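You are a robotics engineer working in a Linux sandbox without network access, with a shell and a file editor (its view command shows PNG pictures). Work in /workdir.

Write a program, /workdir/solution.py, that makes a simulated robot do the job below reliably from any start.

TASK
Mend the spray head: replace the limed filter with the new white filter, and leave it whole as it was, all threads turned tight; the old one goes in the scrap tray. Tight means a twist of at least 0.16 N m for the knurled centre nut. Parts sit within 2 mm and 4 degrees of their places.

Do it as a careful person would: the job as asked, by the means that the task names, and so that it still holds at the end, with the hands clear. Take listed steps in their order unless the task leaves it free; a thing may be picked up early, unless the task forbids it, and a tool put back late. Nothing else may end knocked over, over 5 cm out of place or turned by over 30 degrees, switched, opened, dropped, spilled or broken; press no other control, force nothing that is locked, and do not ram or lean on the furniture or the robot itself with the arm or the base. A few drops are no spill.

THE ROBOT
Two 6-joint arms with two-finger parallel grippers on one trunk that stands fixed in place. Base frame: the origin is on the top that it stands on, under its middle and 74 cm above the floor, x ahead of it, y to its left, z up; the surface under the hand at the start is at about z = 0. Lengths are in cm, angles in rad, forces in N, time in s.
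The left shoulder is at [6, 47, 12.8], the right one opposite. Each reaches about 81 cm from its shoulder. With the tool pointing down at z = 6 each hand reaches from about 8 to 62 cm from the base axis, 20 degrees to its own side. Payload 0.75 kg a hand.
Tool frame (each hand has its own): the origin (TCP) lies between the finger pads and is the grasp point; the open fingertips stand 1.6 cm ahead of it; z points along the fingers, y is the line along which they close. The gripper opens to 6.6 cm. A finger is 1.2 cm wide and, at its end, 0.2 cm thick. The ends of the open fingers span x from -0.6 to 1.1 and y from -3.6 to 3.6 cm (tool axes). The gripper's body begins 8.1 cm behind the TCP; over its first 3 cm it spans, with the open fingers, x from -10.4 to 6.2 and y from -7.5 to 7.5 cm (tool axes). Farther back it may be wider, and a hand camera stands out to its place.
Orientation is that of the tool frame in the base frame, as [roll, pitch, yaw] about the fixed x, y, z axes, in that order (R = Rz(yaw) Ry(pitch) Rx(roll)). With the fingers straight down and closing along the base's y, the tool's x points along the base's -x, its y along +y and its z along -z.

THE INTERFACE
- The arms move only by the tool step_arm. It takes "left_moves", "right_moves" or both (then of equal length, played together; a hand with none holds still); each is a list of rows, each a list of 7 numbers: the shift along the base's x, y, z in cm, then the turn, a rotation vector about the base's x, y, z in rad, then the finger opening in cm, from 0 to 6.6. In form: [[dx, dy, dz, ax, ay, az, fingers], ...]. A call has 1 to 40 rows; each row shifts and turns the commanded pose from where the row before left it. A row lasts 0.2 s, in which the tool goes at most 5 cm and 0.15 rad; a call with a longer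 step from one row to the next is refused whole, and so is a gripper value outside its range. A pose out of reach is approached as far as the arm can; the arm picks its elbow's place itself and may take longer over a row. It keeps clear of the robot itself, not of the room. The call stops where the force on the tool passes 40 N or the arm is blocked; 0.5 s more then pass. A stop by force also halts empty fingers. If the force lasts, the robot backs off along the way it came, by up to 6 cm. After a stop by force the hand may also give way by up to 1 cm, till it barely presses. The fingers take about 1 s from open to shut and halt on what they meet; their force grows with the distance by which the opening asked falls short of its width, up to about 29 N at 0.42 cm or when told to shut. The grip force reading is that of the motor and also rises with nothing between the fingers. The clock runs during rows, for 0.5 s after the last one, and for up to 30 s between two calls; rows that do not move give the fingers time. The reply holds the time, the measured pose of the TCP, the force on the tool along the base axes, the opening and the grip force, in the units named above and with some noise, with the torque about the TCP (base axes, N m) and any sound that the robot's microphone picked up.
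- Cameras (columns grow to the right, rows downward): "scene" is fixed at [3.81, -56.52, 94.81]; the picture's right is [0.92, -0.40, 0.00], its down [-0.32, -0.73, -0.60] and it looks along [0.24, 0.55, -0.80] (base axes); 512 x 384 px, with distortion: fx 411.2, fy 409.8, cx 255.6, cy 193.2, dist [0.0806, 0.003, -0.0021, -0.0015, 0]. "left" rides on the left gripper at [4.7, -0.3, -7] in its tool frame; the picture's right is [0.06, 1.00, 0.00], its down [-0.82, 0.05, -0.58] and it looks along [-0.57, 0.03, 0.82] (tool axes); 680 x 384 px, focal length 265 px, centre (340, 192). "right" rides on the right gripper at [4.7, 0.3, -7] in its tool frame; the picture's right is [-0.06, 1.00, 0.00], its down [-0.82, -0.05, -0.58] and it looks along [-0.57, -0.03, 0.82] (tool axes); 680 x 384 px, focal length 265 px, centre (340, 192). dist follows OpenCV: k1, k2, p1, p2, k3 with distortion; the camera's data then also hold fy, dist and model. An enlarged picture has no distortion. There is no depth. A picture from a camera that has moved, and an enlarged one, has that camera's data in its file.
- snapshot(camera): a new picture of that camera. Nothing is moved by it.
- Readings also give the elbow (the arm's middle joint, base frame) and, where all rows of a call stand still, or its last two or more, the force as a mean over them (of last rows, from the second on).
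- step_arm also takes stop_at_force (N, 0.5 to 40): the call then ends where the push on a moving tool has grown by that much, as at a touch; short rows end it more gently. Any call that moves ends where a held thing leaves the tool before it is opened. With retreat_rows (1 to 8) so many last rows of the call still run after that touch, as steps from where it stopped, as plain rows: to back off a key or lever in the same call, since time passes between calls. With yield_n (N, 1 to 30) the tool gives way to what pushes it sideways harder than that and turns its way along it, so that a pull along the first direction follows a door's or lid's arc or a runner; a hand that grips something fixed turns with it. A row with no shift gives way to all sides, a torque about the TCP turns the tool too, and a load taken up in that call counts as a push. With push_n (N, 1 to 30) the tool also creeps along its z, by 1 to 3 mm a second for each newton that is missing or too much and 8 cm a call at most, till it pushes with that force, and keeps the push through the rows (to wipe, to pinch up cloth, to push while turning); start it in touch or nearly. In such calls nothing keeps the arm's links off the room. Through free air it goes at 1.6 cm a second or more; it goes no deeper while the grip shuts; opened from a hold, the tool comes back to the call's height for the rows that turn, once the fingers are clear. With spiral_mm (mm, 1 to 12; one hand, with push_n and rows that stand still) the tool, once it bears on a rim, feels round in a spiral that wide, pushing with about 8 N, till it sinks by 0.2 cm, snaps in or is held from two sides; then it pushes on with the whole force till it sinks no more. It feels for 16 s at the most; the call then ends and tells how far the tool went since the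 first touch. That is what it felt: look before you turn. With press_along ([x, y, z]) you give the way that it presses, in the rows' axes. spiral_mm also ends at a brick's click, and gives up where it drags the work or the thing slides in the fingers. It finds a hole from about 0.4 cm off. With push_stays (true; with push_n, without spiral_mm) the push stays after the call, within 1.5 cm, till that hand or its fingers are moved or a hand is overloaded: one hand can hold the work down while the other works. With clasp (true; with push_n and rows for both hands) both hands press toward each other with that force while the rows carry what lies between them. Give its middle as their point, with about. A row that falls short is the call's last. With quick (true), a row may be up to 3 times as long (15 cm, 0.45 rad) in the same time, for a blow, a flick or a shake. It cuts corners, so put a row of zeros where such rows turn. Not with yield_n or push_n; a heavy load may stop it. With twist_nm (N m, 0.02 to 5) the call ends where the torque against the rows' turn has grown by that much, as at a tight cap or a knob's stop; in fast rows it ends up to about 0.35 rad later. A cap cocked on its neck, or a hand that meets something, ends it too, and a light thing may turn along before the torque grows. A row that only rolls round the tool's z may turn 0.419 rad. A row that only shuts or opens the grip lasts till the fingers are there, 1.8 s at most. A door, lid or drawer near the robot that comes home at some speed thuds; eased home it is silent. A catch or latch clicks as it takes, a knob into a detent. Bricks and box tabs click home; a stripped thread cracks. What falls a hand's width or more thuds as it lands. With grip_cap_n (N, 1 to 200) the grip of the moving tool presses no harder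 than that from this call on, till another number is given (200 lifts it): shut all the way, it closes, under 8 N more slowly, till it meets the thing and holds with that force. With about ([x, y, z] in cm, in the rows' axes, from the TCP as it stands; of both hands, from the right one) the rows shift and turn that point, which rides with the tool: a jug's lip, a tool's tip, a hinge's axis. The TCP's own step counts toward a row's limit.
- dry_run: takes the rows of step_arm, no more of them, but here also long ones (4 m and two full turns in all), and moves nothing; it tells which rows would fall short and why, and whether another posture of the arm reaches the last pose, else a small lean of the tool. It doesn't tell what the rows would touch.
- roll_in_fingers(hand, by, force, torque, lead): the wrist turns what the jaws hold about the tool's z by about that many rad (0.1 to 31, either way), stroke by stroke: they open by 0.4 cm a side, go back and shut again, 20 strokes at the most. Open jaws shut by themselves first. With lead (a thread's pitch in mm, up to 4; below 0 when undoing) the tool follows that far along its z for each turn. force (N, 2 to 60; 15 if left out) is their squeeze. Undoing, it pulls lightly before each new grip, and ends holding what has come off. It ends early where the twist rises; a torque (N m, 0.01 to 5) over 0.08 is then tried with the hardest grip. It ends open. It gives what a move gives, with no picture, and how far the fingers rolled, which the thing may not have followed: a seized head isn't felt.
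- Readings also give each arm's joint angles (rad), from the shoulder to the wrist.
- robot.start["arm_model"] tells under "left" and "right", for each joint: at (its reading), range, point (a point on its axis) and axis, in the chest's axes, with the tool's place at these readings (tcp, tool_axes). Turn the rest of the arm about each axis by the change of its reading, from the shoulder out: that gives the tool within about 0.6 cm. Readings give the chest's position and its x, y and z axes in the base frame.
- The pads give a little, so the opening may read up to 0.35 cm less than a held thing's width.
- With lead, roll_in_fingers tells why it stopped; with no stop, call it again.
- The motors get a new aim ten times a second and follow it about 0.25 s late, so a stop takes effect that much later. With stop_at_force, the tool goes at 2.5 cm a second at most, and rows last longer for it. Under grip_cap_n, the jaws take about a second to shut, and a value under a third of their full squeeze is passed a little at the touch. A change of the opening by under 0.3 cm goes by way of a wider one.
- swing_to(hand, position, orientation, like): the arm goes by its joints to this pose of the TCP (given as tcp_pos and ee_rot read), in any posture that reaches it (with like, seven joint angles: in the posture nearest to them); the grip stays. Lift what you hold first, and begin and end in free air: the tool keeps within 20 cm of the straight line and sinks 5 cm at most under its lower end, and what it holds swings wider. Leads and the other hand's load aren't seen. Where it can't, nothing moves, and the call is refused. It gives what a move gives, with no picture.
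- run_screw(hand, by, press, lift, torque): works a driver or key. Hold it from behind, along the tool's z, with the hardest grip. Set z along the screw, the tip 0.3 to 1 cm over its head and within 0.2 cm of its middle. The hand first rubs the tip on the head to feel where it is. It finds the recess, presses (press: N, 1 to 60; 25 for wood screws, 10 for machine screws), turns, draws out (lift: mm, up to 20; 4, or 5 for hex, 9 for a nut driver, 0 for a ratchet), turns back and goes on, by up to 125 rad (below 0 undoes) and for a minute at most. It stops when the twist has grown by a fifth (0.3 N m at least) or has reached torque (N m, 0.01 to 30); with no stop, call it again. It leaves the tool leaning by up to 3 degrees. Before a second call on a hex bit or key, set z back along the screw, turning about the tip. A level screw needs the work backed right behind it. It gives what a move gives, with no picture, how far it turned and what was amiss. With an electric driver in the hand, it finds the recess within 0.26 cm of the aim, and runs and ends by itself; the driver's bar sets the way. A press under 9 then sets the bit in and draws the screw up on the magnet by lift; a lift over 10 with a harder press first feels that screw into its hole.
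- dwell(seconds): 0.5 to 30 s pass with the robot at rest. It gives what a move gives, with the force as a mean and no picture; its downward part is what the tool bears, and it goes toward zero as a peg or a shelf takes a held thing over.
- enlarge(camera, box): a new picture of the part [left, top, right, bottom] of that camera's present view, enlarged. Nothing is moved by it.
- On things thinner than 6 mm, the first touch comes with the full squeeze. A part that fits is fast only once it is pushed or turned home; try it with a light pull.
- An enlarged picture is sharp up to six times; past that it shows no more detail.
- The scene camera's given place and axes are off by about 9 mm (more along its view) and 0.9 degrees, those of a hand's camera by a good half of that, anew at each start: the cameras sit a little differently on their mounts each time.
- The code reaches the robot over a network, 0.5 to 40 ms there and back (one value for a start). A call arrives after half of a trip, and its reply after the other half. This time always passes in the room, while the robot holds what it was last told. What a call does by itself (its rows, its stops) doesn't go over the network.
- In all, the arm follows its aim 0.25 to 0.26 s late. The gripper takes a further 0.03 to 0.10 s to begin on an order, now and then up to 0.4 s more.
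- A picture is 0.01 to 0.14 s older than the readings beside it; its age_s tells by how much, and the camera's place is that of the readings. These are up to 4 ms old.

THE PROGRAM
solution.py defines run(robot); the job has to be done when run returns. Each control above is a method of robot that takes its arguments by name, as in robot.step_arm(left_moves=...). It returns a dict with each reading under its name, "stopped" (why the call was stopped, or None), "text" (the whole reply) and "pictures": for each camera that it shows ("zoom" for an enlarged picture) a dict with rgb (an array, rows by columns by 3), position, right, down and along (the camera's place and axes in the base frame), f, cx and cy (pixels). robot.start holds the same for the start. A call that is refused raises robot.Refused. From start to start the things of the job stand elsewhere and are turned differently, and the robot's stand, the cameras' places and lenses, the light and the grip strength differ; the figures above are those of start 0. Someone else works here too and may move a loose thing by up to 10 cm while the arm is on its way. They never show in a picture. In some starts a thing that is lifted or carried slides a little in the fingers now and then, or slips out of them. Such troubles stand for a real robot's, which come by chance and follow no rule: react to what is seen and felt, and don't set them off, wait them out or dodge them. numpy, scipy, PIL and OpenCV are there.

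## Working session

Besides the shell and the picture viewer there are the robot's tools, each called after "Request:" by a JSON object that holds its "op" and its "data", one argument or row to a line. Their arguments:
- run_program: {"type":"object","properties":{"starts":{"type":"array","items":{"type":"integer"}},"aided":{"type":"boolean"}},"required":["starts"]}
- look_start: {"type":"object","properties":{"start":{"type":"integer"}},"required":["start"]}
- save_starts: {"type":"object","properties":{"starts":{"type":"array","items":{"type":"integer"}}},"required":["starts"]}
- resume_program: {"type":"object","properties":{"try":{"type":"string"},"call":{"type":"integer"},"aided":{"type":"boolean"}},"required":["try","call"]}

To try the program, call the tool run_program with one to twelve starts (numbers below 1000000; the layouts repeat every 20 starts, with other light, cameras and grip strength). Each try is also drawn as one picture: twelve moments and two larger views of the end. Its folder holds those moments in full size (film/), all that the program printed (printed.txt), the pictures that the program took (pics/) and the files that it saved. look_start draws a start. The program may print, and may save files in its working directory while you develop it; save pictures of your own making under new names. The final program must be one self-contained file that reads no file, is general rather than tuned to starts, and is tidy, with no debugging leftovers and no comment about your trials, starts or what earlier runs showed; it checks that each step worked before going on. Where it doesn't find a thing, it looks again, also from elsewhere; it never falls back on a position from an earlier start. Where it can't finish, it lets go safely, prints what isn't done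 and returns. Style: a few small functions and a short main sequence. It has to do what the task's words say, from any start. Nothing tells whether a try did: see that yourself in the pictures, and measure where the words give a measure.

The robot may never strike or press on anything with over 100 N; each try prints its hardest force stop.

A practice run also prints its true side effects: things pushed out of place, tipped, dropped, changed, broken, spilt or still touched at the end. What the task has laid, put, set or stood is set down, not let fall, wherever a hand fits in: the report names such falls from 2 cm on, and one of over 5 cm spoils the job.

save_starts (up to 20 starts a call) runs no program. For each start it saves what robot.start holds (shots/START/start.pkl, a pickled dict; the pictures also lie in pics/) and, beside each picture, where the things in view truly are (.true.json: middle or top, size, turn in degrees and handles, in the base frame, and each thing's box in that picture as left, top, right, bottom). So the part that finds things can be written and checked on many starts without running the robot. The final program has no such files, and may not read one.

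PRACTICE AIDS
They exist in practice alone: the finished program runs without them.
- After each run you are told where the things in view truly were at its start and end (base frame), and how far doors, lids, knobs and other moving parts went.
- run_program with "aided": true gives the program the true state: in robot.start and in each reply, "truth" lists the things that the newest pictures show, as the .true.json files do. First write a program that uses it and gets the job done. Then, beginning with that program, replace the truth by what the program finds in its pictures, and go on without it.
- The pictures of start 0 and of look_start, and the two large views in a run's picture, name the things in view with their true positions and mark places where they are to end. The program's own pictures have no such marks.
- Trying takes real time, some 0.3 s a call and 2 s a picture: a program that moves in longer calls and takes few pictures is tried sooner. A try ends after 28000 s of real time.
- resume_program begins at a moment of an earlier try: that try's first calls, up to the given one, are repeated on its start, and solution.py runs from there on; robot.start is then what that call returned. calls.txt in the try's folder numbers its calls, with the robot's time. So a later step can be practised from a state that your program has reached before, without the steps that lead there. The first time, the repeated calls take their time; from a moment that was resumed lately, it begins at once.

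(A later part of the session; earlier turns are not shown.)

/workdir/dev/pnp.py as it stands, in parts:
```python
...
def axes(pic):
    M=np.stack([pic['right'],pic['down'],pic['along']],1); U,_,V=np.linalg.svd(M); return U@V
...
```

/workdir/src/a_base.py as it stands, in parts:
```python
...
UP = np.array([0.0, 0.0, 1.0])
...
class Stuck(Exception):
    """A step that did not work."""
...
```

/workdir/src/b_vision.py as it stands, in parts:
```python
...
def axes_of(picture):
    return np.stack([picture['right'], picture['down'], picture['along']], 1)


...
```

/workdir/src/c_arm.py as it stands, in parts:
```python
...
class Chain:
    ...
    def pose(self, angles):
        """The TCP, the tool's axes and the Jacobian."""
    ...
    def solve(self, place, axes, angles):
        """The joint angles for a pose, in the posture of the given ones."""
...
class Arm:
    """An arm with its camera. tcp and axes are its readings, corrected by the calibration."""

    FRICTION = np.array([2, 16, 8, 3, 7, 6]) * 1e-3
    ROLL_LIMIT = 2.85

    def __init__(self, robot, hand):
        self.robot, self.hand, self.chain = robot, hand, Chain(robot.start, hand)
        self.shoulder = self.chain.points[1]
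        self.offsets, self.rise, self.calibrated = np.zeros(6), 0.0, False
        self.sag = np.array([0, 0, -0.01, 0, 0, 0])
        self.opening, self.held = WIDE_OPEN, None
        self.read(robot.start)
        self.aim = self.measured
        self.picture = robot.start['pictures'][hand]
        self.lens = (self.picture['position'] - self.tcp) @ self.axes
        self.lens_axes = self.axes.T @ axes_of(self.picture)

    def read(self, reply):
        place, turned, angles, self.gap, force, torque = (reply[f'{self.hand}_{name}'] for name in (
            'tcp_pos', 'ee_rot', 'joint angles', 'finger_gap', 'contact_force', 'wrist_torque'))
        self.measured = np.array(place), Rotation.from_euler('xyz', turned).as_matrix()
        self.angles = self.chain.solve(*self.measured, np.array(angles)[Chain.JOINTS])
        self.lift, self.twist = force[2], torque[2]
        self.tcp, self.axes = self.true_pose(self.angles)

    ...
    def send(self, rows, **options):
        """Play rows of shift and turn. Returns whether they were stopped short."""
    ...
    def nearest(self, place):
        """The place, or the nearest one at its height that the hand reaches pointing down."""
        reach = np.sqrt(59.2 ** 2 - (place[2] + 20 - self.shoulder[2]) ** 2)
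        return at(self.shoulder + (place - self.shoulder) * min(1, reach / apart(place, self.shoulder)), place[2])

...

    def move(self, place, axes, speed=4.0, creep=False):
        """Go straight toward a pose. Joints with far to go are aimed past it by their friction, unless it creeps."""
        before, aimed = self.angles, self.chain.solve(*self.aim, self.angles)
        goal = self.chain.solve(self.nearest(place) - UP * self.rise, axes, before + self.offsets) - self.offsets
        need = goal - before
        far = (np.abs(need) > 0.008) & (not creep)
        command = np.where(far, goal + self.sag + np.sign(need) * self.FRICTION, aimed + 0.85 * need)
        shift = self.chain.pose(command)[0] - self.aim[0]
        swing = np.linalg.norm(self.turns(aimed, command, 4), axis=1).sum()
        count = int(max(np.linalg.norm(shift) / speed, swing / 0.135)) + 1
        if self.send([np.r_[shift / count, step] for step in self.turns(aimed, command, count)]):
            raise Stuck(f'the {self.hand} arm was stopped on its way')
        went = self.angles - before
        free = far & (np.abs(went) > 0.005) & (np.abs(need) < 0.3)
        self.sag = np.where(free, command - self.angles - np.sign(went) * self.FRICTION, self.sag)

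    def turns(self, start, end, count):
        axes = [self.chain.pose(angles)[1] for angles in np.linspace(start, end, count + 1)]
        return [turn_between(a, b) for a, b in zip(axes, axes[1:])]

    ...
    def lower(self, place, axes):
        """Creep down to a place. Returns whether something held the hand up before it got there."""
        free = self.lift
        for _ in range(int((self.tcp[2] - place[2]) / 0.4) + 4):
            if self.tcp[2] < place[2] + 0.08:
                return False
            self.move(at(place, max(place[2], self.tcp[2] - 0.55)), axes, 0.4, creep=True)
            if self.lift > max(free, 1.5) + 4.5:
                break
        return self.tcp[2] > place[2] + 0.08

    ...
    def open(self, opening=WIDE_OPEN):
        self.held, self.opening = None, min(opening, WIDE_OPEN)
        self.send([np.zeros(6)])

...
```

```bash
cd /workdir; cat src/b_vision.py
```

```text
# ---------------------------------------------------------------- pictures

class View:
    """A picture and the pose of its camera."""

    def __init__(self, picture, position, axes):
        self.rgb, self.position, self.axes = picture['rgb'], position, axes
        self.f, self.middle = picture['f'], np.array([picture['cx'], picture['cy']]) - 0.5
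        self.barrel = picture['dist'][0] if 'dist' in picture else 0.0

    @cached_property
    def tone(self):
        """Brightness, blueness and greenness, against those of the table."""
        red, green, blue = cv2.split(np.log(cv2.GaussianBlur(self.rgb.astype(np.float32), (0, 0), 0.9) + 12))
        tone = cv2.merge([(red + green + blue) / 3, blue - red, 2 * (green - red)])
        some = tone[::4, ::4].reshape(-1, 3)
        wood = some[(some[:, 0] > 4.4) & (some[:, 1] < -0.36) & (some[:, 2] > -0.9)]
        return tone - (np.median(wood, 0) if len(wood) else np.float32([4.9, -0.6, -0.45]))

    def enlarged(self, robot, camera, centre, radius):
        """A new picture from this pose that shows a ball round centre as large as it fits."""
        size = np.array(self.rgb.shape[1::-1])
        half = size / 2 * np.clip(2 * radius * self.scale(centre) / size[1], 1 / 6, 1)
        middle = np.clip(self.pixels(centre), half, size - half)
        box = [round(edge) for edge in (*(middle - half), *(middle + half))]
        return View(robot.enlarge(camera=camera, box=box)['pictures']['zoom'], self.position, self.axes)

    def pixels(self, points):
        local = (points - self.position) @ self.axes
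        flat = local[..., :2] / np.maximum(local[..., 2:], 0.1)
        if self.barrel:
            flat = flat * (1 + self.barrel * np.minimum((flat ** 2).sum(-1, keepdims=True), 1))
        return flat * self.f + self.middle

    def scale(self, points):
        """Pixels per cm at these points."""
        return self.f / np.maximum((points - self.position) @ self.axes[:, 2], 0.1)

    def sample(self, pixels):
        """Colours at pixels of shape (rows, columns, 2); NaN off the picture."""
        return np.concatenate([
            cv2.remap(self.tone, chunk.astype(np.float32), None, cv2.INTER_LINEAR, borderValue=(np.nan,) * 3)
            for chunk in np.array_split(pixels, 1 + len(pixels) // 30000)])

    def colours(self, points):
        return self.sample(self.pixels(points))


def axes_of(picture):
    return np.stack([picture['right'], picture['down'], picture['along']], 1)


def coloured(colours, limits):
    return ((colours > limits[0]) & (colours < limits[1])).all(-1)


def circle(radius, z=0.0, count=48):
    """An outline: rows of a point and the direction of the edge there."""
    angle = np.linspace(0, 2 * np.pi, count, endpoint=False)
    spoke = np.c_[np.cos(angle), np.sin(angle), 0 * angle]
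    return np.hstack([radius * spoke + UP * z, np.cross(UP, spoke)])


def line(start, way, count=12):
    share = np.linspace(0.15, 0.85, count)[:, None]
    return np.hstack([start + share * way, np.tile(way / np.linalg.norm(way), (count, 1))])


def placed(outline, centre, axes=np.eye(3)):
    return np.hstack([outline[:, :3] @ axes.T + centre, outline[:, 3:] @ axes.T])


def across(view, outline):
    """For each point of an outline, the direction across it in the picture."""
    along = view.pixels(outline[:, :3] + 0.01 * outline[:, 3:]) - view.pixels(outline[:, :3])
    return along[:, ::-1] * [1, -1] / np.linalg.norm(along, axis=1, keepdims=True)


def contrast(a, b):
    """Hue counts most: chrome sides mirror the table, and only top faces differ from it in hue."""
    return np.nan_to_num(np.linalg.norm((a - b) * [0.5, 1, 1], axis=-1))


def best_place(view, outline, centres, width):
    """Of many places for an outline, the one that puts most of it on edges."""
    scores = []
    for chunk in np.array_split(centres, 1 + len(centres) // 2000):
        pixels = view.pixels(chunk[:, None] + outline[:, :3])
        aside = across(view, placed(outline, chunk[0])) * max(1.5, width * view.scale(chunk[0]))
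        scores.append(np.tanh(contrast(view.sample(pixels + aside), view.sample(pixels - aside)) / 0.25).mean(1))
    return centres[np.concatenate(scores).argmax()]


class Edges:
    """The picture's strongest edge beside each point of an outline."""

    def __init__(self, view, outline, reach):
        pixels = view.pixels(outline[:, :3])
        self.across, self.scale = across(view, outline), view.scale(outline[:, :3])
        offsets = np.linspace(-1, 1, 29) * np.maximum(reach * self.scale, 2.5)[:, None]
        track = pixels[:, None] + offsets[..., None] * self.across[:, None]
        step = contrast(view.sample(track + self.across[:, None]), view.sample(track - self.across[:, None]))
        best = (step * np.exp(-np.linspace(-1, 1, 29) ** 2)).argmax(1, keepdims=True)
        height = np.take_along_axis(step, best, 1)
        peak = np.maximum(step - height / 2, 0) * (np.abs(offsets - np.take_along_axis(offsets, best, 1)) < 2.5)
        self.found = pixels + self.across * ((peak * offsets).sum(1) / (peak.sum(1) + 1e-9))[:, None]
        self.weight = np.clip(height[:, 0] / 0.05 - 0.5, 0, 1)

    def misses(self, pixels):
        """How far, in cm, these pixels lie off the edges."""
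        return ((pixels - self.found) * self.across).sum(1) / self.scale


def fit_outline(view, outline, centre, slack):
    """Shift and turn an outline onto the picture's edges; slack is how free each of the six ways is.

    Returns its centre, its axes and the share of it that lies on edges.
    """
    def pose(change):
        return placed(outline, centre + change[:3], turn(change[3:]))

    def misses(change):
        off = edges.misses(view.pixels(pose(change)[:, :3])) / np.maximum(0.02, 0.5 / edges.scale)
        return np.r_[edges.weight * off / (1 + off ** 2) ** 0.4, change / slack]

    change = np.zeros(6)
    for reach in (0.2, 0.14, 0.1, 0.08):
        edges = Edges(view, pose(change), reach)
        change = least_squares(misses, change, x_scale=slack, max_nfev=20).x
    near = np.abs(edges.misses(view.pixels(pose(change)[:, :3]))) < np.maximum(0.04, 0.8 / edges.scale)
    return centre + change[:3], turn(change[3:]), np.mean(near * edges.weight)


def find_face(view, part, guess, reach, lean=0.02):
    """The middle and the axes of a part's top face within reach (x, y, z) of guess, or None."""
    step = max(0.1, 1 / view.scale(guess))
    centres = grid(guess, reach, (step, step, 0.4))
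    centres = centres[coloured(view.colours(centres[:, None] + part.face), part.colour).mean(1) > 0.6]
    if len(centres):
        centre = best_place(view, part.outline[::2], centres, 0.8 * step)
        centre, axes, share = fit_outline(view, part.outline, centre, (1, 1, reach[2] / 2 + 0.01, lean, lean, 1e-4))
        if share > 0.55:
            return centre, axes
    return None


def find_patch(view, colour, z, area):
    """The middle of the largest patch of a colour on the bench, if its area lies within the given range."""
    cells = at(BENCH, z)
    mask = coloured(view.colours(cells), colour).astype(np.uint8)
    count, labels = cv2.connectedComponents(cv2.dilate(mask, np.ones((7, 7), np.uint8)))
    patch = max((cells[(labels == label) & (mask > 0)] for label in range(count)), key=len)
    return patch.mean(0) if area[0] < len(patch) * CELL ** 2 < area[1] else None


def find_leaflet(view):
    """The middle of the leaflet's foot and its axes, x being the way it leans back; None if it isn't seen."""
    def whiteness(points):
        colours = view.colours(feet[:, None] + points @ axes.T)
        return np.mean(1.0 * coloured(colours, WHITE) - coloured(colours, WOOD), 1)

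    along = np.linspace(-1, 1, 15) * (LEAFLET_HALF - 1)
    paper = np.array([(0.5, y, 0.5 * LEAFLET_SLOPE) for y in along])
    front = np.array([(-0.8, y, 0) for y in along])
    ends = np.array([(0.2, y * (LEAFLET_HALF + 1.5), 0) for y in (-1, 1)])
    feet = grid((40, 10, 0), (20, 33, 0), (0.5, 1.5, 1))
    found = []
    for yaw in np.arange(-0.6, 0.61, 0.04):
        axes = turn(UP * yaw)
        score = np.minimum(whiteness(paper), -whiteness(front)) - 0.8 * np.maximum(whiteness(ends), -0.2)
        found.append((score.max(), feet[score.argmax()], axes))
    score, foot, axes = max(found, key=lambda entry: entry[0])
    return (foot, axes) if score > 0.4 else None


def find_fingers(view, opening):
    """How far the fingertips seem shifted in a view that is given in the tool's frame, or None."""
    lines = []
    for side in (-1, 1):
        corner = np.array([FINGER_X + 0.52, side * opening / 2, FINGER_TIP])
        width = np.array([-1.04, 0, 0])
        lines += [line(corner, width), line(corner + width, np.array([-0.35, 0, -2])),
                  line(corner - [0, side * 0.08, 0], np.array([0.44, side * 0.77, -2]))]
    outline = np.vstack(lines)
    guess = best_place(view, outline[::3], grid((0, 0, 0), (1.5, 1.3, 1.9), (0.11, 0.11, 0.11)), 0.09)
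    shift, _, share = fit_outline(view, outline, guess, (1, 1, 1, 0.003, 0.003, 0.003))
    return shift if share > 0.75 else None
```

```bash
cd /workdir; cat src/d_bench.py src/e_job.py
```

```text
# ---------------------------------------------------------------- the bench

class Part:
    """A ring-shaped part. seat is the height of its foot in the head, grip that of the TCP over its foot."""

    def __init__(self, name, colour, radius, bore, height, seat=0.0, grip=0.0):
        self.name, self.colour, self.radius, self.bore = name, colour, radius, bore
        self.height, self.seat, self.grip = height, seat, grip
        self.outline = np.vstack([circle(radius)] + [circle(bore, count=24)] * (bore > 0))
        self.face = circle((radius + bore) / 2, count=12)[:, :3]
        self.foot = None

    @property
    def top(self):
        return self.foot + UP * self.height


def gripper_points(opening):
    """Points on the underside of the gripper, in the tool's frame."""
    fingers = [(np.clip(x, -2.5, 2.5), side * (opening / 2 + y), FINGER_TIP - h)
               for h in (0, 0.6, 1.2, 1.8, 2.4, 3, 4, 5, 6, 7.5) for side in (-1, 1)
               for x in (-0.3 - 0.22 * h, FINGER_X, 0.85 + 0.25 * h) for y in (0, 0.25 + 0.39 * h)]
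    rail = grid((0, 0, -8.1), (2.3, 7.5, 0), (2.3, 1.5, 1))
    housing = grid((-6.4, 0, -9.0), (4, 2.5, 0), (2, 1.25, 1))
    camera = grid((4.7, 0, -7.0), (1.5, 1.3, 0), (1.5, 1.3, 1))
    return np.vstack([fingers, rail, housing, camera])


class Bench:
    """Where things are, and where the hands and the parts have room."""

    # The vice's base, tabs, jaws, spindle and handle: x and y range from the head's axis, and height.
    VICE = [(-3.5, 3.5, -5, 5, 1.5), (-1.1, 1.1, -7.3, 7.3, 0.8), (-3, 3, -2.6, 2.6, 4.6),
            (3, 5.9, -0.5, 0.5, 3.9), (5.2, 5.75, -3.1, 3.1, 3.6)]

    def __init__(self, robot):
        self.robot = robot
        self.arms = [Arm(robot, 'left'), Arm(robot, 'right')]
        self.nut = Part('nut', GREY, 1.36, 0.425, 1.4, 11.8, 1.95)
        self.rose = Part('rose', GREY, 2.69, 0.55, 1.4, 10.4, 2.1)
        self.shell = Part('shell', GREY, 2.68, 2.4, 3.0, 7.8, 2.7)
        self.old = Part('limed filter', TAN, 1.65, 0.55, 2.5, 7.8, 2.35)
        self.new = Part('new filter', LIGHT_BLUE, 1.65, 0.55, 2.5, 7.8, 2.35)
        self.parts = [self.nut, self.rose, self.shell, self.old, self.new]
        self.crown = Part('spray head', GREY, 1.36, 0.425, 1.4, 11.8)
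        self.crown.outline = np.vstack([self.nut.outline, circle(self.rose.radius, -1.4)])
        self.head = self.tray = self.leaflet = self.overview = None
        picture = robot.start['pictures']['scene']
        self.scene = View(picture, np.array(picture['position']), axes_of(picture))

    @property
    def main(self):
        """The arm that works on the head."""
        return self.arms[0]

    def look(self, centre, radius):
        return self.scene.enlarged(self.robot, 'scene', centre, radius)

    def clear_for(self, arm):
        """Park the other arm."""
        for other in self.arms:
            if other is not arm and abs(other.tcp[1] - other.shoulder[1]) > 5:
                other.park()

    def views(self, around):
        """One view after the other: from the scene camera, then from the hands over all the bench."""
        self.clear_for(None)
        yield self.look(around, 16)
        yield self.look(np.array([22.0, 0, 0]), 36)
        stations = [np.array([x, y, SURVEY]) for y in (-22, -6, 6, 22) for x in (12, 22, 32)]
        for station in sorted(stations, key=lambda place: apart(place, around)):
            arm = min(self.arms, key=lambda arm: apart(arm.shoulder, station))
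            self.clear_for(arm)
            arm.travel(station, 0)
            yield arm.look(station, 100)

    def search(self, name, finder, around):
        for view in self.views(around):
            found = finder(view)
            if found is not None:
                return found
        raise Stuck(f'the {name} is nowhere to be seen')

    def on_head(self, part):
        return apart(part.foot, self.head) < 1 and part.foot[2] > 5

    def room(self, points, but=None):
        """For each point, the room between it and all things but one."""
        def over(aside, top):
            return np.maximum(aside, z - top)

        x, y, z = np.moveaxis(points - self.head, -1, 0)
        gaps = [over(np.max([x0 - x, x - x1, y0 - y, y - y1], 0), top) for x0, x1, y0, y1, top in self.VICE]
        rounds = [(self.head, 2.8, 8.3), (self.head, 0.5, STUD_TOP), ((0, 0), 5.2, 11), ((0, 0), 3.2, 100)]
        rounds += [(self.tray, 7.8, 3.3)] * (self.tray is not None)
        rounds += [(part.foot, part.radius, part.top[2]) for part in self.parts if part is not but and part.foot is not None]
        gaps += [over(apart(points, centre) - radius, top) for centre, radius, top in rounds]
        if self.leaflet:
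            x, y, z = np.moveaxis((points - self.leaflet[0]) @ self.leaflet[1], -1, 0)
            gaps.append(np.max([z / LEAFLET_SLOPE - x - 0.7, np.abs(y) - LEAFLET_HALF - 2, z - 27.5], 0))
        return np.min(gaps, 0)

    def best_yaw(self, arm, part, place, opening):
        """The yaw that leaves the gripper most room with the part's axis and the TCP's height at place, and that room."""
        yaws = np.array([yaw for yaw in np.arange(-31, 32) * 0.1 if arm.turns_to(place, yaw)])
        points = gripper_points(opening) - [FINGER_X, 0, 0]
        room = self.room(place + np.array([points @ down(yaw).T for yaw in yaws]), part).min(1)
        best = np.argmax(np.minimum(room, 2.5) - 0.08 * np.abs(yaws))
        return yaws[best], room[best]

    def plan_grip(self, arm, part):
        """The yaw, the opening and the TCP's height over the part's foot for taking it."""
        plans = []
        for spare, grip in ((1.6, part.grip), (0.8, part.grip), (0.8, part.height + 0.9)):
            opening = min(2 * part.radius + spare, WIDE_OPEN)
            yaw, room = self.best_yaw(arm, part, part.foot + UP * grip, opening)
            if self.on_head(part) or room > 0.6:
                return 0.0 if self.on_head(part) else yaw, opening, grip
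            plans.append((room, yaw, opening, grip))
        return max(plans)[1:]

    def way_out(self, part):
        """The sideways shift that frees a part from what overhangs it."""
        shifts = np.vstack([np.zeros(3), circle(1.5, count=12)[:, :3]])
        room = self.room(part.foot + shifts[:, None] + circle(part.radius, 0.5)[:, :3], part).min(1)
        return shifts[0] if room[0] > 0.5 or self.on_head(part) else shifts[room.argmax()]

    def free_spot(self, part, arms):
        """A place near the head where these arms can set the part down and take it up again."""
        spots = BENCH[::3, ::3].reshape(-1, 3)
        spots = spots[np.all([(apart(spots, arm.shoulder) < 53) & (apart(spots, arm.shoulder) > 25) for arm in arms], 0)]
        spots = spots[spots[:, 0] > 8]
        ring = circle(part.radius, 0.5, 12)[:, :3]
        points = gripper_points(min(2 * part.radius + 1.6, WIDE_OPEN)) - [0, 0, part.grip]
        room = np.max([self.room(spots[:, None] + points @ down(yaw).T, part).min(1) - 0.2 * abs(yaw)
                       for yaw in np.arange(-3, 4) * 0.8], 0)
        room = np.minimum(room, self.room(spots[:, None] + ring, part).min(1) - 1)
        score = np.minimum(room, 3.5) - 0.06 * apart(spots, self.head)
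        score += 0.5 * coloured(self.overview.colours(spots[:, None] + 1.5 * ring * [1, 1, 0]), WOOD).mean(1)
        if len(arms) == 1:
            score -= 1.5 * np.all([apart(spots, arm.shoulder) < 59 for arm in self.arms], 0)
        if room[score.argmax()] < 0.3:
            raise Stuck(f'there is no room to set the {part.name} down')
        return spots[score.argmax()]


# ---------------------------------------------------------------- finding things

def sight(arm, part, reach, depth=0.8):
    """Look at a part with the hand's camera and note where it is. Returns how far it leans."""
    view = arm.look(part.top, part.radius + min(reach, 4) + 0.6)
    found = find_face(view, part, part.top, (reach, reach, depth), lean=0.04)
    if found is None:
        raise Stuck(f'the {part.name} is not where it was')
    part.foot = found[0] - UP * part.height
    return np.hypot(*found[1][:2, 2])


def calibrate(bench, arm, part, z):
    """Look at a part, whose top is at height z, from several poses, and calibrate the arm by that."""
    screw = Part('screw', GREY, 0.48, 0, 0.8)
    marks = [np.array([0, y, screw.height]) for y in (-6.19, 6.19)] * (part is bench.crown)
    yaw = 0 if marks else bench.plan_grip(arm, part)[0]
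    sightings = []
    for height, swing in ((24, 0), (20, 1.0), (20, -1.0), (17.5 if marks else 12, 0)):
        if swing and not (arm.turns_to(part.foot, yaw + swing) and bench.room(
                at(part.foot, height) + gripper_points(WIDE_OPEN) @ down(yaw + swing).T, part).min() > 1):
            swing = 0
        arm.move(at(part.foot, height), down(yaw + swing))
        view = arm.look(part.top, 4.5)
        found = find_face(view, part, part.top, (2, 2, 1.2), lean=0.06)
        if found is None:
            raise Stuck(f'the {part.name} is not where it was')
        part.foot = found[0] - UP * part.height
        sightings.append((arm.angles, (found[0] - arm.tcp) @ arm.axes, UP * z))
        for mark in marks * (not swing):
            found = find_face(view, screw, at(part.foot, 0) + mark, (2, 2, 0))
            if found is not None:
                sightings.append((arm.angles, (found[0] - arm.tcp) @ arm.axes, mark))
    part.foot = at(arm.calibrate(sightings), z - part.height)


def find_head(bench):
    """Find the spray head, and calibrate the nearer arm and the scene camera on it."""
    crown = bench.crown
    crown.foot = at(bench.search('vice', lambda view: find_patch(view, BLUE, 2.5, (20, 250)), np.array([24.0, 8, 0])), crown.seat)
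    bench.clear_for(None)
    in_scene = find_face(bench.look(crown.top, 11), crown, crown.top, (7, 7, 0))
    if in_scene is not None:
        crown.foot = at(in_scene[0], crown.seat)
    bench.arms.sort(key=lambda arm: apart(arm.shoulder, crown.foot) - 6 * (arm.hand == 'left'))
    bench.main.travel(at(crown.foot, SURVEY), 0)
    sight(bench.main, crown, 7, 1.2)
    bench.head = at(crown.foot, 0)
    calibrate(bench, bench.main, crown, crown.seat + crown.height)
    bench.head = at(crown.foot, 0)
    if in_scene is not None:
        bench.scene.position += at(bench.head - in_scene[0], 0)
    for part in bench.parts[:4]:
        part.foot = at(bench.head, part.seat)


def find_loose(bench, part, around):
    """Search the table for a part."""
    def finder(view):
        found = find_face(view, part, np.array([22, 0, part.height]), (26, 36, 0))
        return found and at(found[0], 0)

    part.foot = bench.search(part.name, finder, around)


def find_tray(bench, around):
    bench.tray = at(bench.search('scrap tray', lambda view: find_patch(view, RED, 1.5, (70, 220)), around), 0)


def survey(bench):
    for arm in bench.arms:
        arm.park()
        if not arm.find_lens():
            arm.move(arm.tcp - [5, 0, 0], down(0.5))
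            if not arm.find_lens():
                raise Stuck(f'the {arm.hand} camera does not show its fingers')
    bench.overview = bench.look(np.array([26.0, 6, 0]), 38)
    retry(lambda: find_head(bench))
    bench.leaflet = find_leaflet(bench.overview)
    tray = find_patch(bench.overview, RED, 1.5, (70, 220))
    new = find_face(bench.overview, bench.new, np.array([22, 0, bench.new.height]), (26, 36, 0))
    if tray is None:
        find_tray(bench, bench.head - [0, 20, 0])
    else:
        bench.tray = at(tray, 0)
    if new is None:
        find_loose(bench, bench.new, bench.head)
    else:
        bench.new.foot = at(new[0], 0)


def retry(step, attempts=3):
    for left in reversed(range(attempts)):
        try:
            return step()
        except Stuck as trouble:
            print(f'{trouble}; trying again' if left else trouble)
            if not left:
                raise


# ---------------------------------------------------------------- moving parts

def pick(bench, arm, part):
    """Take a part from the head or the table and lift it clear."""
    bench.clear_for(arm)
    arm.open()
    arm.travel(part.foot, bench.plan_grip(arm, part)[0])
    if not bench.on_head(part):
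        sight(arm, part, 12, 0.4)
        if not arm.calibrated:
            calibrate(bench, arm, part, part.height)
    yaw, opening, grip = bench.plan_grip(arm, part)
    axes = down(yaw)
    if not bench.on_head(part):
        arm.travel(part.foot, yaw)
        arm.opening = opening
        arm.move(at(part.foot, 11) - FINGER_X * axes[:, 0], axes, 2.5)
        sight(arm, part, 1.5)
    arm.opening = opening
    inset = axes[:, 0] * (0.05 if part is bench.nut else FINGER_X)
    arm.settle(part.top + UP * 3 - inset, axes, 0.25)
    sight(arm, part, 1)
    arm.settle(part.top + UP * 2 - inset, axes, 0.12)
    if arm.lower(part.foot + UP * grip - inset, axes) and arm.tcp[2] > part.foot[2] + grip + 0.4:
        raise Stuck(f'the fingers met something on their way to the {part.name}')
    arm.grip(part)
    shift = bench.way_out(part)
    if shift.any():
        arm.move(arm.tcp + shift + UP * 0.25, axes, 0.4)
    arm.rise_to(CARRY)


def in_hand(arm):
    """The held part's foot and its axis, in the tool's frame."""
    part = arm.held
    guess = arm.tcp + arm.axes @ [FINGER_X, 0, part.grip - part.height]
    found = find_face(arm.look(guess, part.radius + 1.3), part, guess, (0.8, 0.8, 1.2), lean=0.1)
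    if found is None:
        raise Stuck(f'the {part.name} sits badly in the fingers')
    axis = found[1][:, 2]
    return (found[0] - part.height * axis - arm.tcp) @ arm.axes, axis @ arm.axes


def upright(arm, yaw):
    """Tool axes that hold the part upright, and the TCP's place from the part's foot."""
    foot, axis = in_hand(arm)
    lean = np.arctan2(axis[0], -axis[2])
    axes = down(yaw) @ turn([0, np.clip(lean - np.clip(lean, -0.02, 0.02), -0.3, 0.3), 0])
    return axes, -axes @ foot


def set_down(bench, arm, place):
    """Stand the held part at a place and let go."""
    part = arm.held
    opening = min(2 * part.radius + 1, WIDE_OPEN)
    yaw = bench.best_yaw(arm, part, place + UP * part.grip, opening)[0]
    arm.travel(place, yaw)
    axes, offset = upright(arm, yaw)
    arm.move(place + offset + UP * 7, axes, 2.5)
    arm.settle(place + offset + UP * 1.6, axes, 0.4)
    arm.lower(place + offset - UP * 1.2, axes)
    if arm.tcp[2] > place[2] + offset[2] + 1:
        raise Stuck(f'something is in the way of the {part.name}')
    part.foot = at(arm.tcp - offset, place[2])
    arm.open(opening)
    arm.rise_to(CARRY)


def slide_on(bench, arm, depth):
    """Bring the held part down over the stud until its foot is at this height."""
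    part = arm.held
    axes, offset = upright(arm, yaw_of(arm.axes))
    arm.settle(at(bench.head, STUD_TOP + 1.5) + offset, axes, 0.15)
    arm.settle(at(bench.head, STUD_TOP + 0.5) + offset, axes, 0.07)
    nudges = [np.zeros(3)] + [nudge for size in (0.15, 0.3) for nudge in circle(size, count=6)[[0, 3, 1, 4, 2, 5], :3]]
    for nudge in nudges:
        if nudge.any():
            arm.settle(at(bench.head, arm.tcp[2] - offset[2] + 0.6) + nudge + offset, axes, 0.07)
        arm.lower(at(bench.head, depth - 0.35) + nudge + offset, axes)
        if arm.tcp[2] - offset[2] < depth + 0.25:
            return
    raise Stuck(f'the {part.name} does not go on')


def set_aside(bench, part):
    pick(bench, bench.main, part)
    set_down(bench, bench.main, bench.free_spot(part, [bench.main]))


def fetch(bench, part, goal):
    """Get a part into a hand that reaches the goal, by way of a place between the arms if need be. Returns that arm."""
    def arm_for(place):
        return bench.main if apart(bench.main.shoulder, place) < 56 else min(bench.arms, key=lambda arm: apart(arm.shoulder, place))

    first, last = arm_for(part.foot), arm_for(goal)
    if first is not last and (bench.on_head(part) or apart(last.shoulder, part.foot) > 56):
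        pick(bench, first, part)
        set_down(bench, first, bench.free_spot(part, bench.arms))
    pick(bench, last, part)
    return last


def scrap(bench, part):
    arm = fetch(bench, part, bench.tray)
    arm.travel(bench.tray, 0)
    tray = find_patch(arm.look(bench.tray, 100), RED, 1.5, (70, 220))
    if tray is None:
        raise Stuck('the scrap tray is not where it was')
    bench.tray = at(tray, 0)
    set_down(bench, arm, at(tray, TRAY_FLOOR))
    sight(arm, part, 2)


def fit(bench, part):
    arm = fetch(bench, part, bench.head)
    arm.travel(bench.head, 0)
    slide_on(bench, arm, part.seat)
    part.foot = at(bench.head, part.seat)
    arm.open(2 * part.radius + 1.2)
    arm.move(at(bench.head, STUD_TOP + 3), down(0), 1.5)
    lean = sight(arm, part, 0.6)
    if apart(part.foot, bench.head) > 0.2 or abs(part.foot[2] - part.seat) > 0.3 or lean > 0.07:
        raise Stuck(f'the {part.name} does not sit right')


# ---------------------------------------------------------------- the nut

def regrip(bench, arm, foot, way):
    """Let go of the nut, wind the wrist back for a stroke this way, and grip again."""
    if arm.held:
        arm.open(3.8)
    arm.spin(-way * 7)
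    arm.settle(at(bench.head, foot + bench.nut.grip), down(yaw_of(arm.axes)), 0.1)
    arm.grip(bench.nut)


def undo_nut(bench):
    arm, nut = bench.main, bench.nut
    bench.clear_for(arm)
    arm.opening = 4.2
    arm.travel(bench.head, 0)
    arm.settle(nut.top + UP * 2, down(0), 0.15)
    arm.lower(nut.foot + UP * (nut.grip + 0.15), down(0))
    turned = 0.0
    for _ in range(12):
        regrip(bench, arm, nut.seat + RISE_PER_RAD * min(turned + 3, THREAD), -1)
        turned -= arm.spin(-7)[0]
        if turned > THREAD + 1:
            height = arm.tcp[2]
            arm.move(arm.tcp + UP * 0.7, arm.axes, 0.3)
            if arm.tcp[2] > height + 0.4:
                arm.rise_to(CARRY)
                return set_down(bench, arm, bench.free_spot(nut, [arm]))
    raise Stuck('the nut does not come off')


def do_up_nut(bench):
    nut = bench.nut
    arm = fetch(bench, nut, bench.head)
    arm.travel(bench.head, 0)
    arm.spin(-7)
    slide_on(bench, arm, nut.seat + RISE_PER_RAD * THREAD)
    nut.foot = at(bench.head, nut.seat)
    turned = 0.0
    for _ in range(12):
        angle, stopped = arm.spin(7, twist_nm=0.13)
        turned += angle
        if stopped:
            break
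        regrip(bench, arm, nut.seat + RISE_PER_RAD * max(THREAD - turned, 0), 1)
    tighten(bench, arm)


def tighten(bench, arm):
    for _ in range(30):
        if arm.spin(0.12, 0.06)[0] < 0.03 and abs(arm.angles[5]) > arm.ROLL_LIMIT - 0.1:
            regrip(bench, arm, bench.nut.seat, 1)
        elif abs(arm.twist) > 0.32:
            arm.open(4.2)
            arm.rise_to(CARRY)
            return
    raise Stuck('the nut does not get tight')


def run(robot):
    bench = Bench(robot)
    survey(bench)
    undo_nut(bench)
    set_aside(bench, bench.rose)
    set_aside(bench, bench.shell)
    scrap(bench, bench.old)
    for part in (bench.new, bench.shell, bench.rose):
        fit(bench, part)
    do_up_nut(bench)
    bench.clear_for(None)
```

```bash
cd /workdir; cat dev/hooks.py dev/build.sh dev/vt.py; cat dev/x1.py; ls dev runs
```

```text
# ================= DEV HOOKS
import time as _time, pickle as _pickle, functools as _ft, traceback as _tb
from PIL import Image as _Image
np.set_printoptions(precision=2, suppress=True, linewidth=200)
_S = dict(t=0.0, n=0, calls=0, truth={}, depth=0, view=None)
_LOG = open('log.txt', 'w', buffering=1)
def _log(*a, show=False):
    s = f"{_S['t']:6.1f} #{_S['calls']:<4d}" + '  ' * _S['depth'] + ' '.join(str(x) for x in a)
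    _LOG.write(s + '\n')
    if show: _print(s)
_print = print
def print(*a): _log('PRINT', *a, show=True)
_NAMES = {'nut': 'knurled centre nut', 'spray head': 'knurled centre nut', 'rose': 'spray rose', 'shell': 'chrome shell', 'limed filter': 'limed filter', 'new filter': 'white filter'}
class _Robot:
    def __init__(s, r): s.r = r; s.start = r.start; s.Refused = r.Refused
    def __getattr__(s, name):
        def call(**kw):
            reply = getattr(s.r, name)(**kw); _S['calls'] += 1
            _S['t'] = reply.get('time_s', _S['t'])
            if reply.get('truth'): _S['truth'] = {t['name']: t for t in reply['truth'] if 'centre' in t}
            if reply.get('stopped'): _log('STOPPED', reply['stopped'], show='torque grew' not in reply['stopped'])
            for l in str(reply.get('text', '')).splitlines():
                if 'sound' in l.lower() or 'heard' in l.lower(): _log('SOUND', l[:200], show=True)
            return reply
        return call
def _tr(part):
    t = _S['truth'].get(_NAMES.get(part.name))
    return t and (np.array(t['centre']) + UP * part.height / 2, t.get('tilt'), t.get('yaw'))
def _save(view, tag, outline=None):
    _S['n'] += 1; name = f"v{_S['n']:03d}_{tag.replace(' ', '_')}"
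    im = view.rgb.copy()
    if outline is not None:
        for u, v in view.pixels(outline[:, :3]):
            if abs(u) < 5000 and abs(v) < 5000: cv2.circle(im, (int(u * 16), int(v * 16)), 18, (255, 0, 0), -1, cv2.LINE_AA, 4)
    _Image.fromarray(im).save(name + '.jpg', quality=88)
    return name
_fit_outline = fit_outline
def fit_outline(*a, **k):
    r = _fit_outline(*a, **k); _S['share'] = r[2]; _S['fit'] = r; return r
_find_face = find_face
def find_face(view, part, guess, reach, lean=0.02):
    _S['share'] = _S['fit'] = None; t = _time.process_time()
    r = _find_face(view, part, guess, reach, lean); f = _S['fit']
    name = _save(view, part.name, f and placed(part.outline, f[0], f[1]))
    _pickle.dump(dict(rgb=cv2.imencode('.png', view.rgb)[1], position=view.position, axes=view.axes, f=view.f, middle=view.middle, part=part.name, guess=guess, reach=reach, lean=lean, found=r, truth=_S['truth']), open(name + '.pkl', 'wb'))
    tr = _tr(part)
    _log('face', name, 'None' if r is None else r[0], 'share', _S['share'] and round(_S['share'], 2), 'lean', r and np.degrees(r[1][:2, 2]).round(1), 'off guess', r and r[0] - guess, 'err', tr and r and r[0] - tr[0], 'tilt', tr and tr[1], 'cpu', round(_time.process_time() - t, 1))
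    return r
_find_patch = find_patch
def find_patch(view, colour, z, area):
    r = _find_patch(view, colour, z, area); t = _S['truth'].get('scrap tray')
    _log('patch', _save(view, 'patch'), r, t and colour is RED and t['centre']); return r
def _wrap(owner, name, show=False, after=None):
    f = getattr(owner, name) if owner else globals()[name]
    @_ft.wraps(f)
    def g(*a, **k):
        args = [getattr(x, 'name', getattr(x, 'hand', x)) for x in a if not isinstance(x, Bench) and not callable(x) and not (isinstance(x, np.ndarray) and x.ndim > 1) and not isinstance(x, (list, View))]
        if not after: _log('>', name, *args, show=show)
        _S['depth'] += 1
        try: r = f(*a, **k)
        except Stuck as e: _log('!', name, e); raise
        finally: _S['depth'] -= 1
        if after: _log(name, *args, after(r, *a, **k), show=show)
        return r
    setattr(owner, name, g) if owner else globals().__setitem__(name, g)
def _state(r, s, *a, **k): return f'-> {r} tcp {s.tcp} tilt {np.degrees(s.axes[:2, 2]).round(1)} Fz {s.lift} Tz {s.twist} gap {s.gap} q6 {s.angles[5]:.2f}'
_wrap(Arm, 'move', after=lambda r, s, place, axes, *a, **k: f'{"creep" if k.get("creep") else ""} err {s.tcp - s.nearest(place)} rot {np.degrees(turn_between(axes, s.axes)).round(1)} Fz {s.lift} gap {s.gap}')
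for _n in ('spin', 'grip', 'open', 'lower'): _wrap(Arm, _n, after=_state)
_wrap(Arm, 'calibrate', True, lambda r, s, S: f'{r} n {len(S)} offsets {np.degrees(s.offsets)} rise {s.rise:.2f} lens {s.lens}')
_wrap(Arm, 'find_lens', after=lambda r, s: f'{r} {s.lens} share {_S["share"]:.2f}')
for _n in ('plan_grip', 'best_yaw', 'free_spot', 'way_out'): _wrap(Bench, _n, after=lambda r, *a: r)
for _n in ('in_hand', 'find_leaflet'): _wrap(None, _n, after=lambda r, *a: r and (r[0], r[1] if r[1].ndim == 1 else r[1][:, 0]))
for _n in ('pick', 'set_down', 'slide_on', 'calibrate', 'tighten'): _wrap(None, _n)
for _n in ('survey', 'undo_nut', 'set_aside', 'scrap', 'fit', 'do_up_nut', 'find_loose', 'find_tray'): _wrap(None, _n, True)
_run = run
def run(robot):
    try: _run(_Robot(robot))
    except Exception: _log(_tb.format_exc()[-900:], show=True)
    _log('END cpu', round(_time.process_time()), show=True)
#!/bin/bash
cd /workdir; cat src/*.py > solution.py
[ "$1" = final ] || cat dev/hooks.py >> solution.py
[ -n "$2" ] && cat "$2" >> solution.py
python3 -c "exec(open('solution.py').read())" && rm -f log.txt; wc -l solution.py
import pickle,sys,glob,time,os
from PIL import Image
exec(open('/workdir/src/a_base.py').read()); exec(open('/workdir/src/b_vision.py').read())
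np.set_printoptions(precision=3,suppress=True,linewidth=170)
sys.path.insert(0,'/workdir/dev'); from lay import things
def ld(f):
    r=pickle.load(open(f,'rb')); return list(r['pictures'].values())[0], r
def given(pic): return View(pic,np.array(pic['position']),axes_of(pic))
def draw(pic,view,outs,name=None,scale=1):
    im=cv2.resize(pic['rgb'],None,fx=scale,fy=scale,interpolation=cv2.INTER_CUBIC).copy()
    for i,o in enumerate(outs):
        for u,v in (view.pixels(o[:,:3])+.5)*scale-.5:
            if abs(u)<5000 and abs(v)<5000: cv2.circle(im,(int(u*16),int(v*16)),16,[(255,0,0),(0,255,0),(255,0,255),(0,255,255)][i%4],-1,cv2.LINE_AA,4)
    if name: Image.fromarray(im).save(name)
    return im
def sheet(ims,cols,name='/workdir/pics/m.png'):
    h=max(i.shape[0] for i in ims); w=max(i.shape[1] for i in ims); W=np.zeros((h*((len(ims)+cols-1)//cols),w*cols,3),np.uint8)
    for k,i in enumerate(ims): W[k//cols*h:k//cols*h+i.shape[0],k%cols*w:k%cols*w+i.shape[1]]=i
    Image.fromarray(W).save(name)
exec(open('/workdir/src/c_arm.py').read())
class FakeRobot:
    def __init__(s,n): s.start=pickle.load(open(f'/workdir/shots/{n}/start.pkl','rb'))
def reading_from_pic(A,pic):
    ax=axes_of(pic)@A.lens_axes0.T; tcp=np.array(pic['position'])-ax@A.lens0
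    A.angles=A.chain.solve(tcp,Rotation.from_matrix(ax).as_matrix(),A.chain.zero); A.tcp,A.axes=A.true_pose(A.angles); A.measured=(tcp,ax)
def hand_view(A,pic): return View(pic,A.tcp+A.axes@A.lens,A.axes@A.lens_axes)
def offline_arm(n,hand='left'):
    R=FakeRobot(n); A=Arm(R,hand); A.lens0,A.lens_axes0=A.lens.copy(),A.lens_axes.copy()
    sh=find_fingers(View(A.picture,A.lens,A.lens_axes),6.6); A.lens=A.lens-sh; return A
def run(robot):
    A=Arm(robot,'left'); B=Arm(robot,'right'); B.park()
    A.travel(np.array([22,12,18.5]),0)
    def swing(p,R):
        r=robot.swing_to(hand='left',position=[float(v) for v in p],orientation=[float(v) for v in Rotation.from_matrix(R).as_euler('xyz')]); A.read(r); A.aim=(p,R); return r
    t0=robot.dwell(seconds=.5)['time_s']
    r=swing(np.array([22,12,18.5]),down(0)); _print(t0,r['time_s'],r['stopped'],A.measured[0],r['text'][:150])
    D=[]
    def go(dq,tag,rest=0):
        q=A.chain.solve(*A.aim,A.angles)+dq; p,R,_=A.chain.pose(q); n=int(max(np.abs(dq).max()/.05,0))+1
        A.send([np.r_[p-A.aim[0],turn_between(A.aim[1],R)]/n]*n+[np.zeros(6)]*rest); D.append((tag,q,A.angles,A.lift))
    S=np.array([1,1,-1,1,1,1])
    for s,n in ((1,12),(-1,20),(1,20)):
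        for i in range(n): go(S*s*.003,'loop')
    for i in range(5): go(S*0,'rest',rest=4)
    for d in (-.06,.06,-.04,.04,-.03,.03):
        go(S*d,'jump'); go(S*0,'after'); go(S*0,'after')
    for j in (1,2,4):
        for d in (-.05,.05): go(np.eye(6)[j]*d,'single')
    _pickle.dump(D,open('D.pkl','wb'))
dev:
ba.py
build.sh
cal.pkl
e1.py
e10.py
e11.py
e12.py
e13.py
e2.py
e3.py
e4.py
e5.py
e6.py
e7.py
e8.py
e9.py
hooks.py
lay.py
lib0.py
lib1.py
mont.py
pnp.py
t_cal.py
t_col.py
t_fing.py
t_grip.py
t_hyst.py
t_rad.py
t_s2.py
t_scene.py
t_vice.py
vt.py
x1.py

runs:
002_start16
003_start16
004_start16
005_start0
005_start16
006_start16
007_start16
008_start16
009_start16
010_start16
011_start16
012_start16
013_start16
014_start16
015_start16
015_start3
016_start16
017_start1
017_start12
019_start4
020_start10
020_start11
020_start14
020_start4
```

```bash
cd /workdir; python3 - <<'E'
import re
s=open('src/c_arm.py').read()
s=s.replace("FRICTION = np.array([2, 16, 8, 3, 7, 6]) * 1e-3","FRICTION = np.array([2, 15, 7.5, 2, 3.5, 2.5]) * 1e-3")
s=s.replace("""        self.sag = np.array([0, 0, -0.01, 0, 0, 0])
""","""        self.sag = np.array([0, -17, -8, 0, 2, 0]) * 1e-3
""")
s=s.replace("""        self.aim = self.measured
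        self.picture = robot.start['pictures'][hand]
        self.lens = (self.picture['position'] - self.tcp) @ self.axes
        self.lens_axes = self.axes.T @ axes_of(self.picture)
""","""        self.picture = robot.start['pictures'][hand]
        self.lens = (self.picture['position'] - self.tcp) @ self.axes
        self.lens_axes = self.axes.T @ axes_of(self.picture)
        # Rows are relative to the commanded pose, so begin from a known one.
        self.aim = self.measured
        self.read(robot.swing_to(hand=hand, position=robot.start[f'{hand}_tcp_pos'], orientation=robot.start[f'{hand}_ee_rot']))
""")
a=s.index("    def move(self"); b=s.index("    def turns(self")
s=s[:a]+'''    def move(self, place, axes, speed=4.0):
        """Go straight toward a pose. Each joint is aimed past its goal by its sag and its friction."""
        before, aimed = self.angles, self.chain.solve(*self.aim, self.angles)
        goal = self.chain.solve(self.nearest(place) - UP * self.rise, axes, before + self.offsets) - self.offsets
        need = goal - before
        way = np.sign(need) * (np.abs(need) > 0.0015)
        lead = way * self.sag + 0.85 * self.FRICTION
        lead = np.where(np.abs(need) < 0.05, np.maximum(lead, way * (aimed - before)), lead)
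        command = np.where(way, goal + way * lead, aimed)
        shift = self.chain.pose(command)[0] - self.aim[0]
        swing = np.linalg.norm(self.turns(aimed, command, 4), axis=1).sum()
        count = int(max(np.linalg.norm(shift) / speed, swing / 0.135)) + 1
        if self.send([np.r_[shift / count, step] for step in self.turns(aimed, command, count)]):
            raise Stuck(f'the {self.hand} arm was stopped on its way')
        went = self.angles - before
        free = (way * went > 0.004) & (np.abs(goal - self.angles) < 0.015) & (abs(self.lift) < 6)
        self.sag += 0.5 * free * (command - self.angles - way * self.FRICTION - self.sag)

'''+s[b:]
s=s.replace("axes, 0.4, creep=True)","axes, 0.4)")
open('src/c_arm.py','w').write(s)
E
dev/build.sh dev
```

```text
1003 solution.py
```

Request:
{"op": "run_program", "data": {
  "starts": [4,10],
  "aided": true
}}

```text
start 4: the program ran to its end; ended at 400 s after 332 calls; force stops 0; side effects: none; picture: runs/021_start4/film.png
truly, at the start (base frame, cm): white filter middle [9.2, 7.6, 1.3], turned 3.0 degrees; chrome shell middle [30.8, 14.0, 9.3], turned -90.0 degrees; spray rose middle [30.8, 14.0, 11.1], turned -90.0 degrees; knurled centre nut middle [30.8, 14.0, 12.5], turned -90.0 degrees; scrap tray top [31.4, 0.7, 0.4], turned -78.0 degrees; leaflet middle [55.1, 17.3, 13.3], turned -87.0 degrees; scrap tray middle [31.4, 0.7, 1.5], turned -78.0 degrees
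truly, at the end (base frame, cm): chrome shell middle [30.8, 14.0, 9.3], turned -91.0 degrees; spray rose middle [30.8, 14.0, 11.1], turned -92.0 degrees; knurled centre nut middle [30.8, 14.0, 12.5], turned 87.0 degrees; limed filter middle [31.2, 0.5, 1.7], turned -90.0 degrees; scrap tray top [31.4, 0.8, 0.4], turned -78.0 degrees; leaflet middle [55.1, 17.3, 13.3], turned -87.0 degrees
   1.5 #2   > survey
  17.5 #19      calibrate left [30.42 13.81  0.  ] n 7 offsets [ 1.02  0.54  0.   -2.21  0.4  -1.76] rise 0.06 lens [ 4.27 -0.33 -7.  ]
  17.5 #19  > undo_nut
 112.7 #79  > set_aside rose
 136.8 #100 > set_aside shell
 162.0 #123 > scrap limed filter
 188.1 #150 > fit new filter
 228.0 #193 > fit shell
 264.1 #230 > fit rose
 293.7 #262 > do_up_nut
 399.8 #332 END cpu 19

start 10: the program ran to its end; ended at 327 s after 280 calls; force stops 0; side effects: none; picture: runs/021_start10/film.png
truly, at the start (base frame, cm): white filter middle [32.9, 21.6, 1.3], turned -18.0 degrees; chrome shell middle [20.8, 14.0, 9.3], turned -90.0 degrees; spray rose middle [20.8, 14.0, 11.1], turned -90.0 degrees; knurled centre nut middle [20.8, 14.0, 12.5], turned -90.0 degrees; scrap tray top [20.9, -7.1, 0.4], turned -82.0 degrees; leaflet middle [50.0, 21.9, 13.3], turned -90.0 degrees
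truly, at the end (base frame, cm): white filter middle [20.9, 14.0, 9.1], turned 28.0 degrees; chrome shell middle [20.8, 13.9, 9.3], turned -90.0 degrees; spray rose middle [23.6, 28.6, 0.7], turned -90.0 degrees; knurled centre nut middle [8.2, 15.2, 0.7], turned -72.0 degrees; limed filter middle [20.5, -7.2, 1.7], turned -90.0 degrees; scrap tray top [20.9, -7.2, 0.4], turned -82.0 degrees; scrap tray middle [20.9, -7.2, 1.5], turned -82.0 degrees; leaflet middle [50.0, 21.9, 13.3], turned -90.0 degrees
   1.5 #2   > survey
  17.4 #19      calibrate left [20.88 13.7   0.  ] n 8 offsets [-1.48  0.52 -0.76  3.01  1.48  0.09] rise -0.03 lens [ 4.19 -0.22 -6.7 ]
  17.4 #19  > undo_nut
 122.5 #84  > set_aside rose
 148.0 #107 > set_aside shell
 175.0 #132 > scrap limed filter
 216.6 #170       calibrate right [13.24  4.14  0.  ] n 4 offsets [ 1.06 -0.47  0.95 -2.83 -1.54 -0.29] rise 0.03 lens [ 4.08  0.16 -6.45]
 249.4 #203 > fit new filter
 288.2 #239 > fit shell
 326.9 #280 Traceback (most recent call last):
  File "solution.py", line 1001, in run
    try: _run(_Robot(robot))
         ~~~~^^^^^^^^^^^^^^^
  File "solution.py", line 920, in run
    fit(bench, part)
    ~~~^^^^^^^^^^^^^
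  File "solution.py", line 984, in g
    try: r = f(*a, **k)
             ~^^^^^^^^^
  File "solution.py", line 850, in fit
    raise Stuck(f'the {part.name} does not sit right')
<run_path>.Stuck: the shell does not sit right

 326.9 #280 END cpu 18
```

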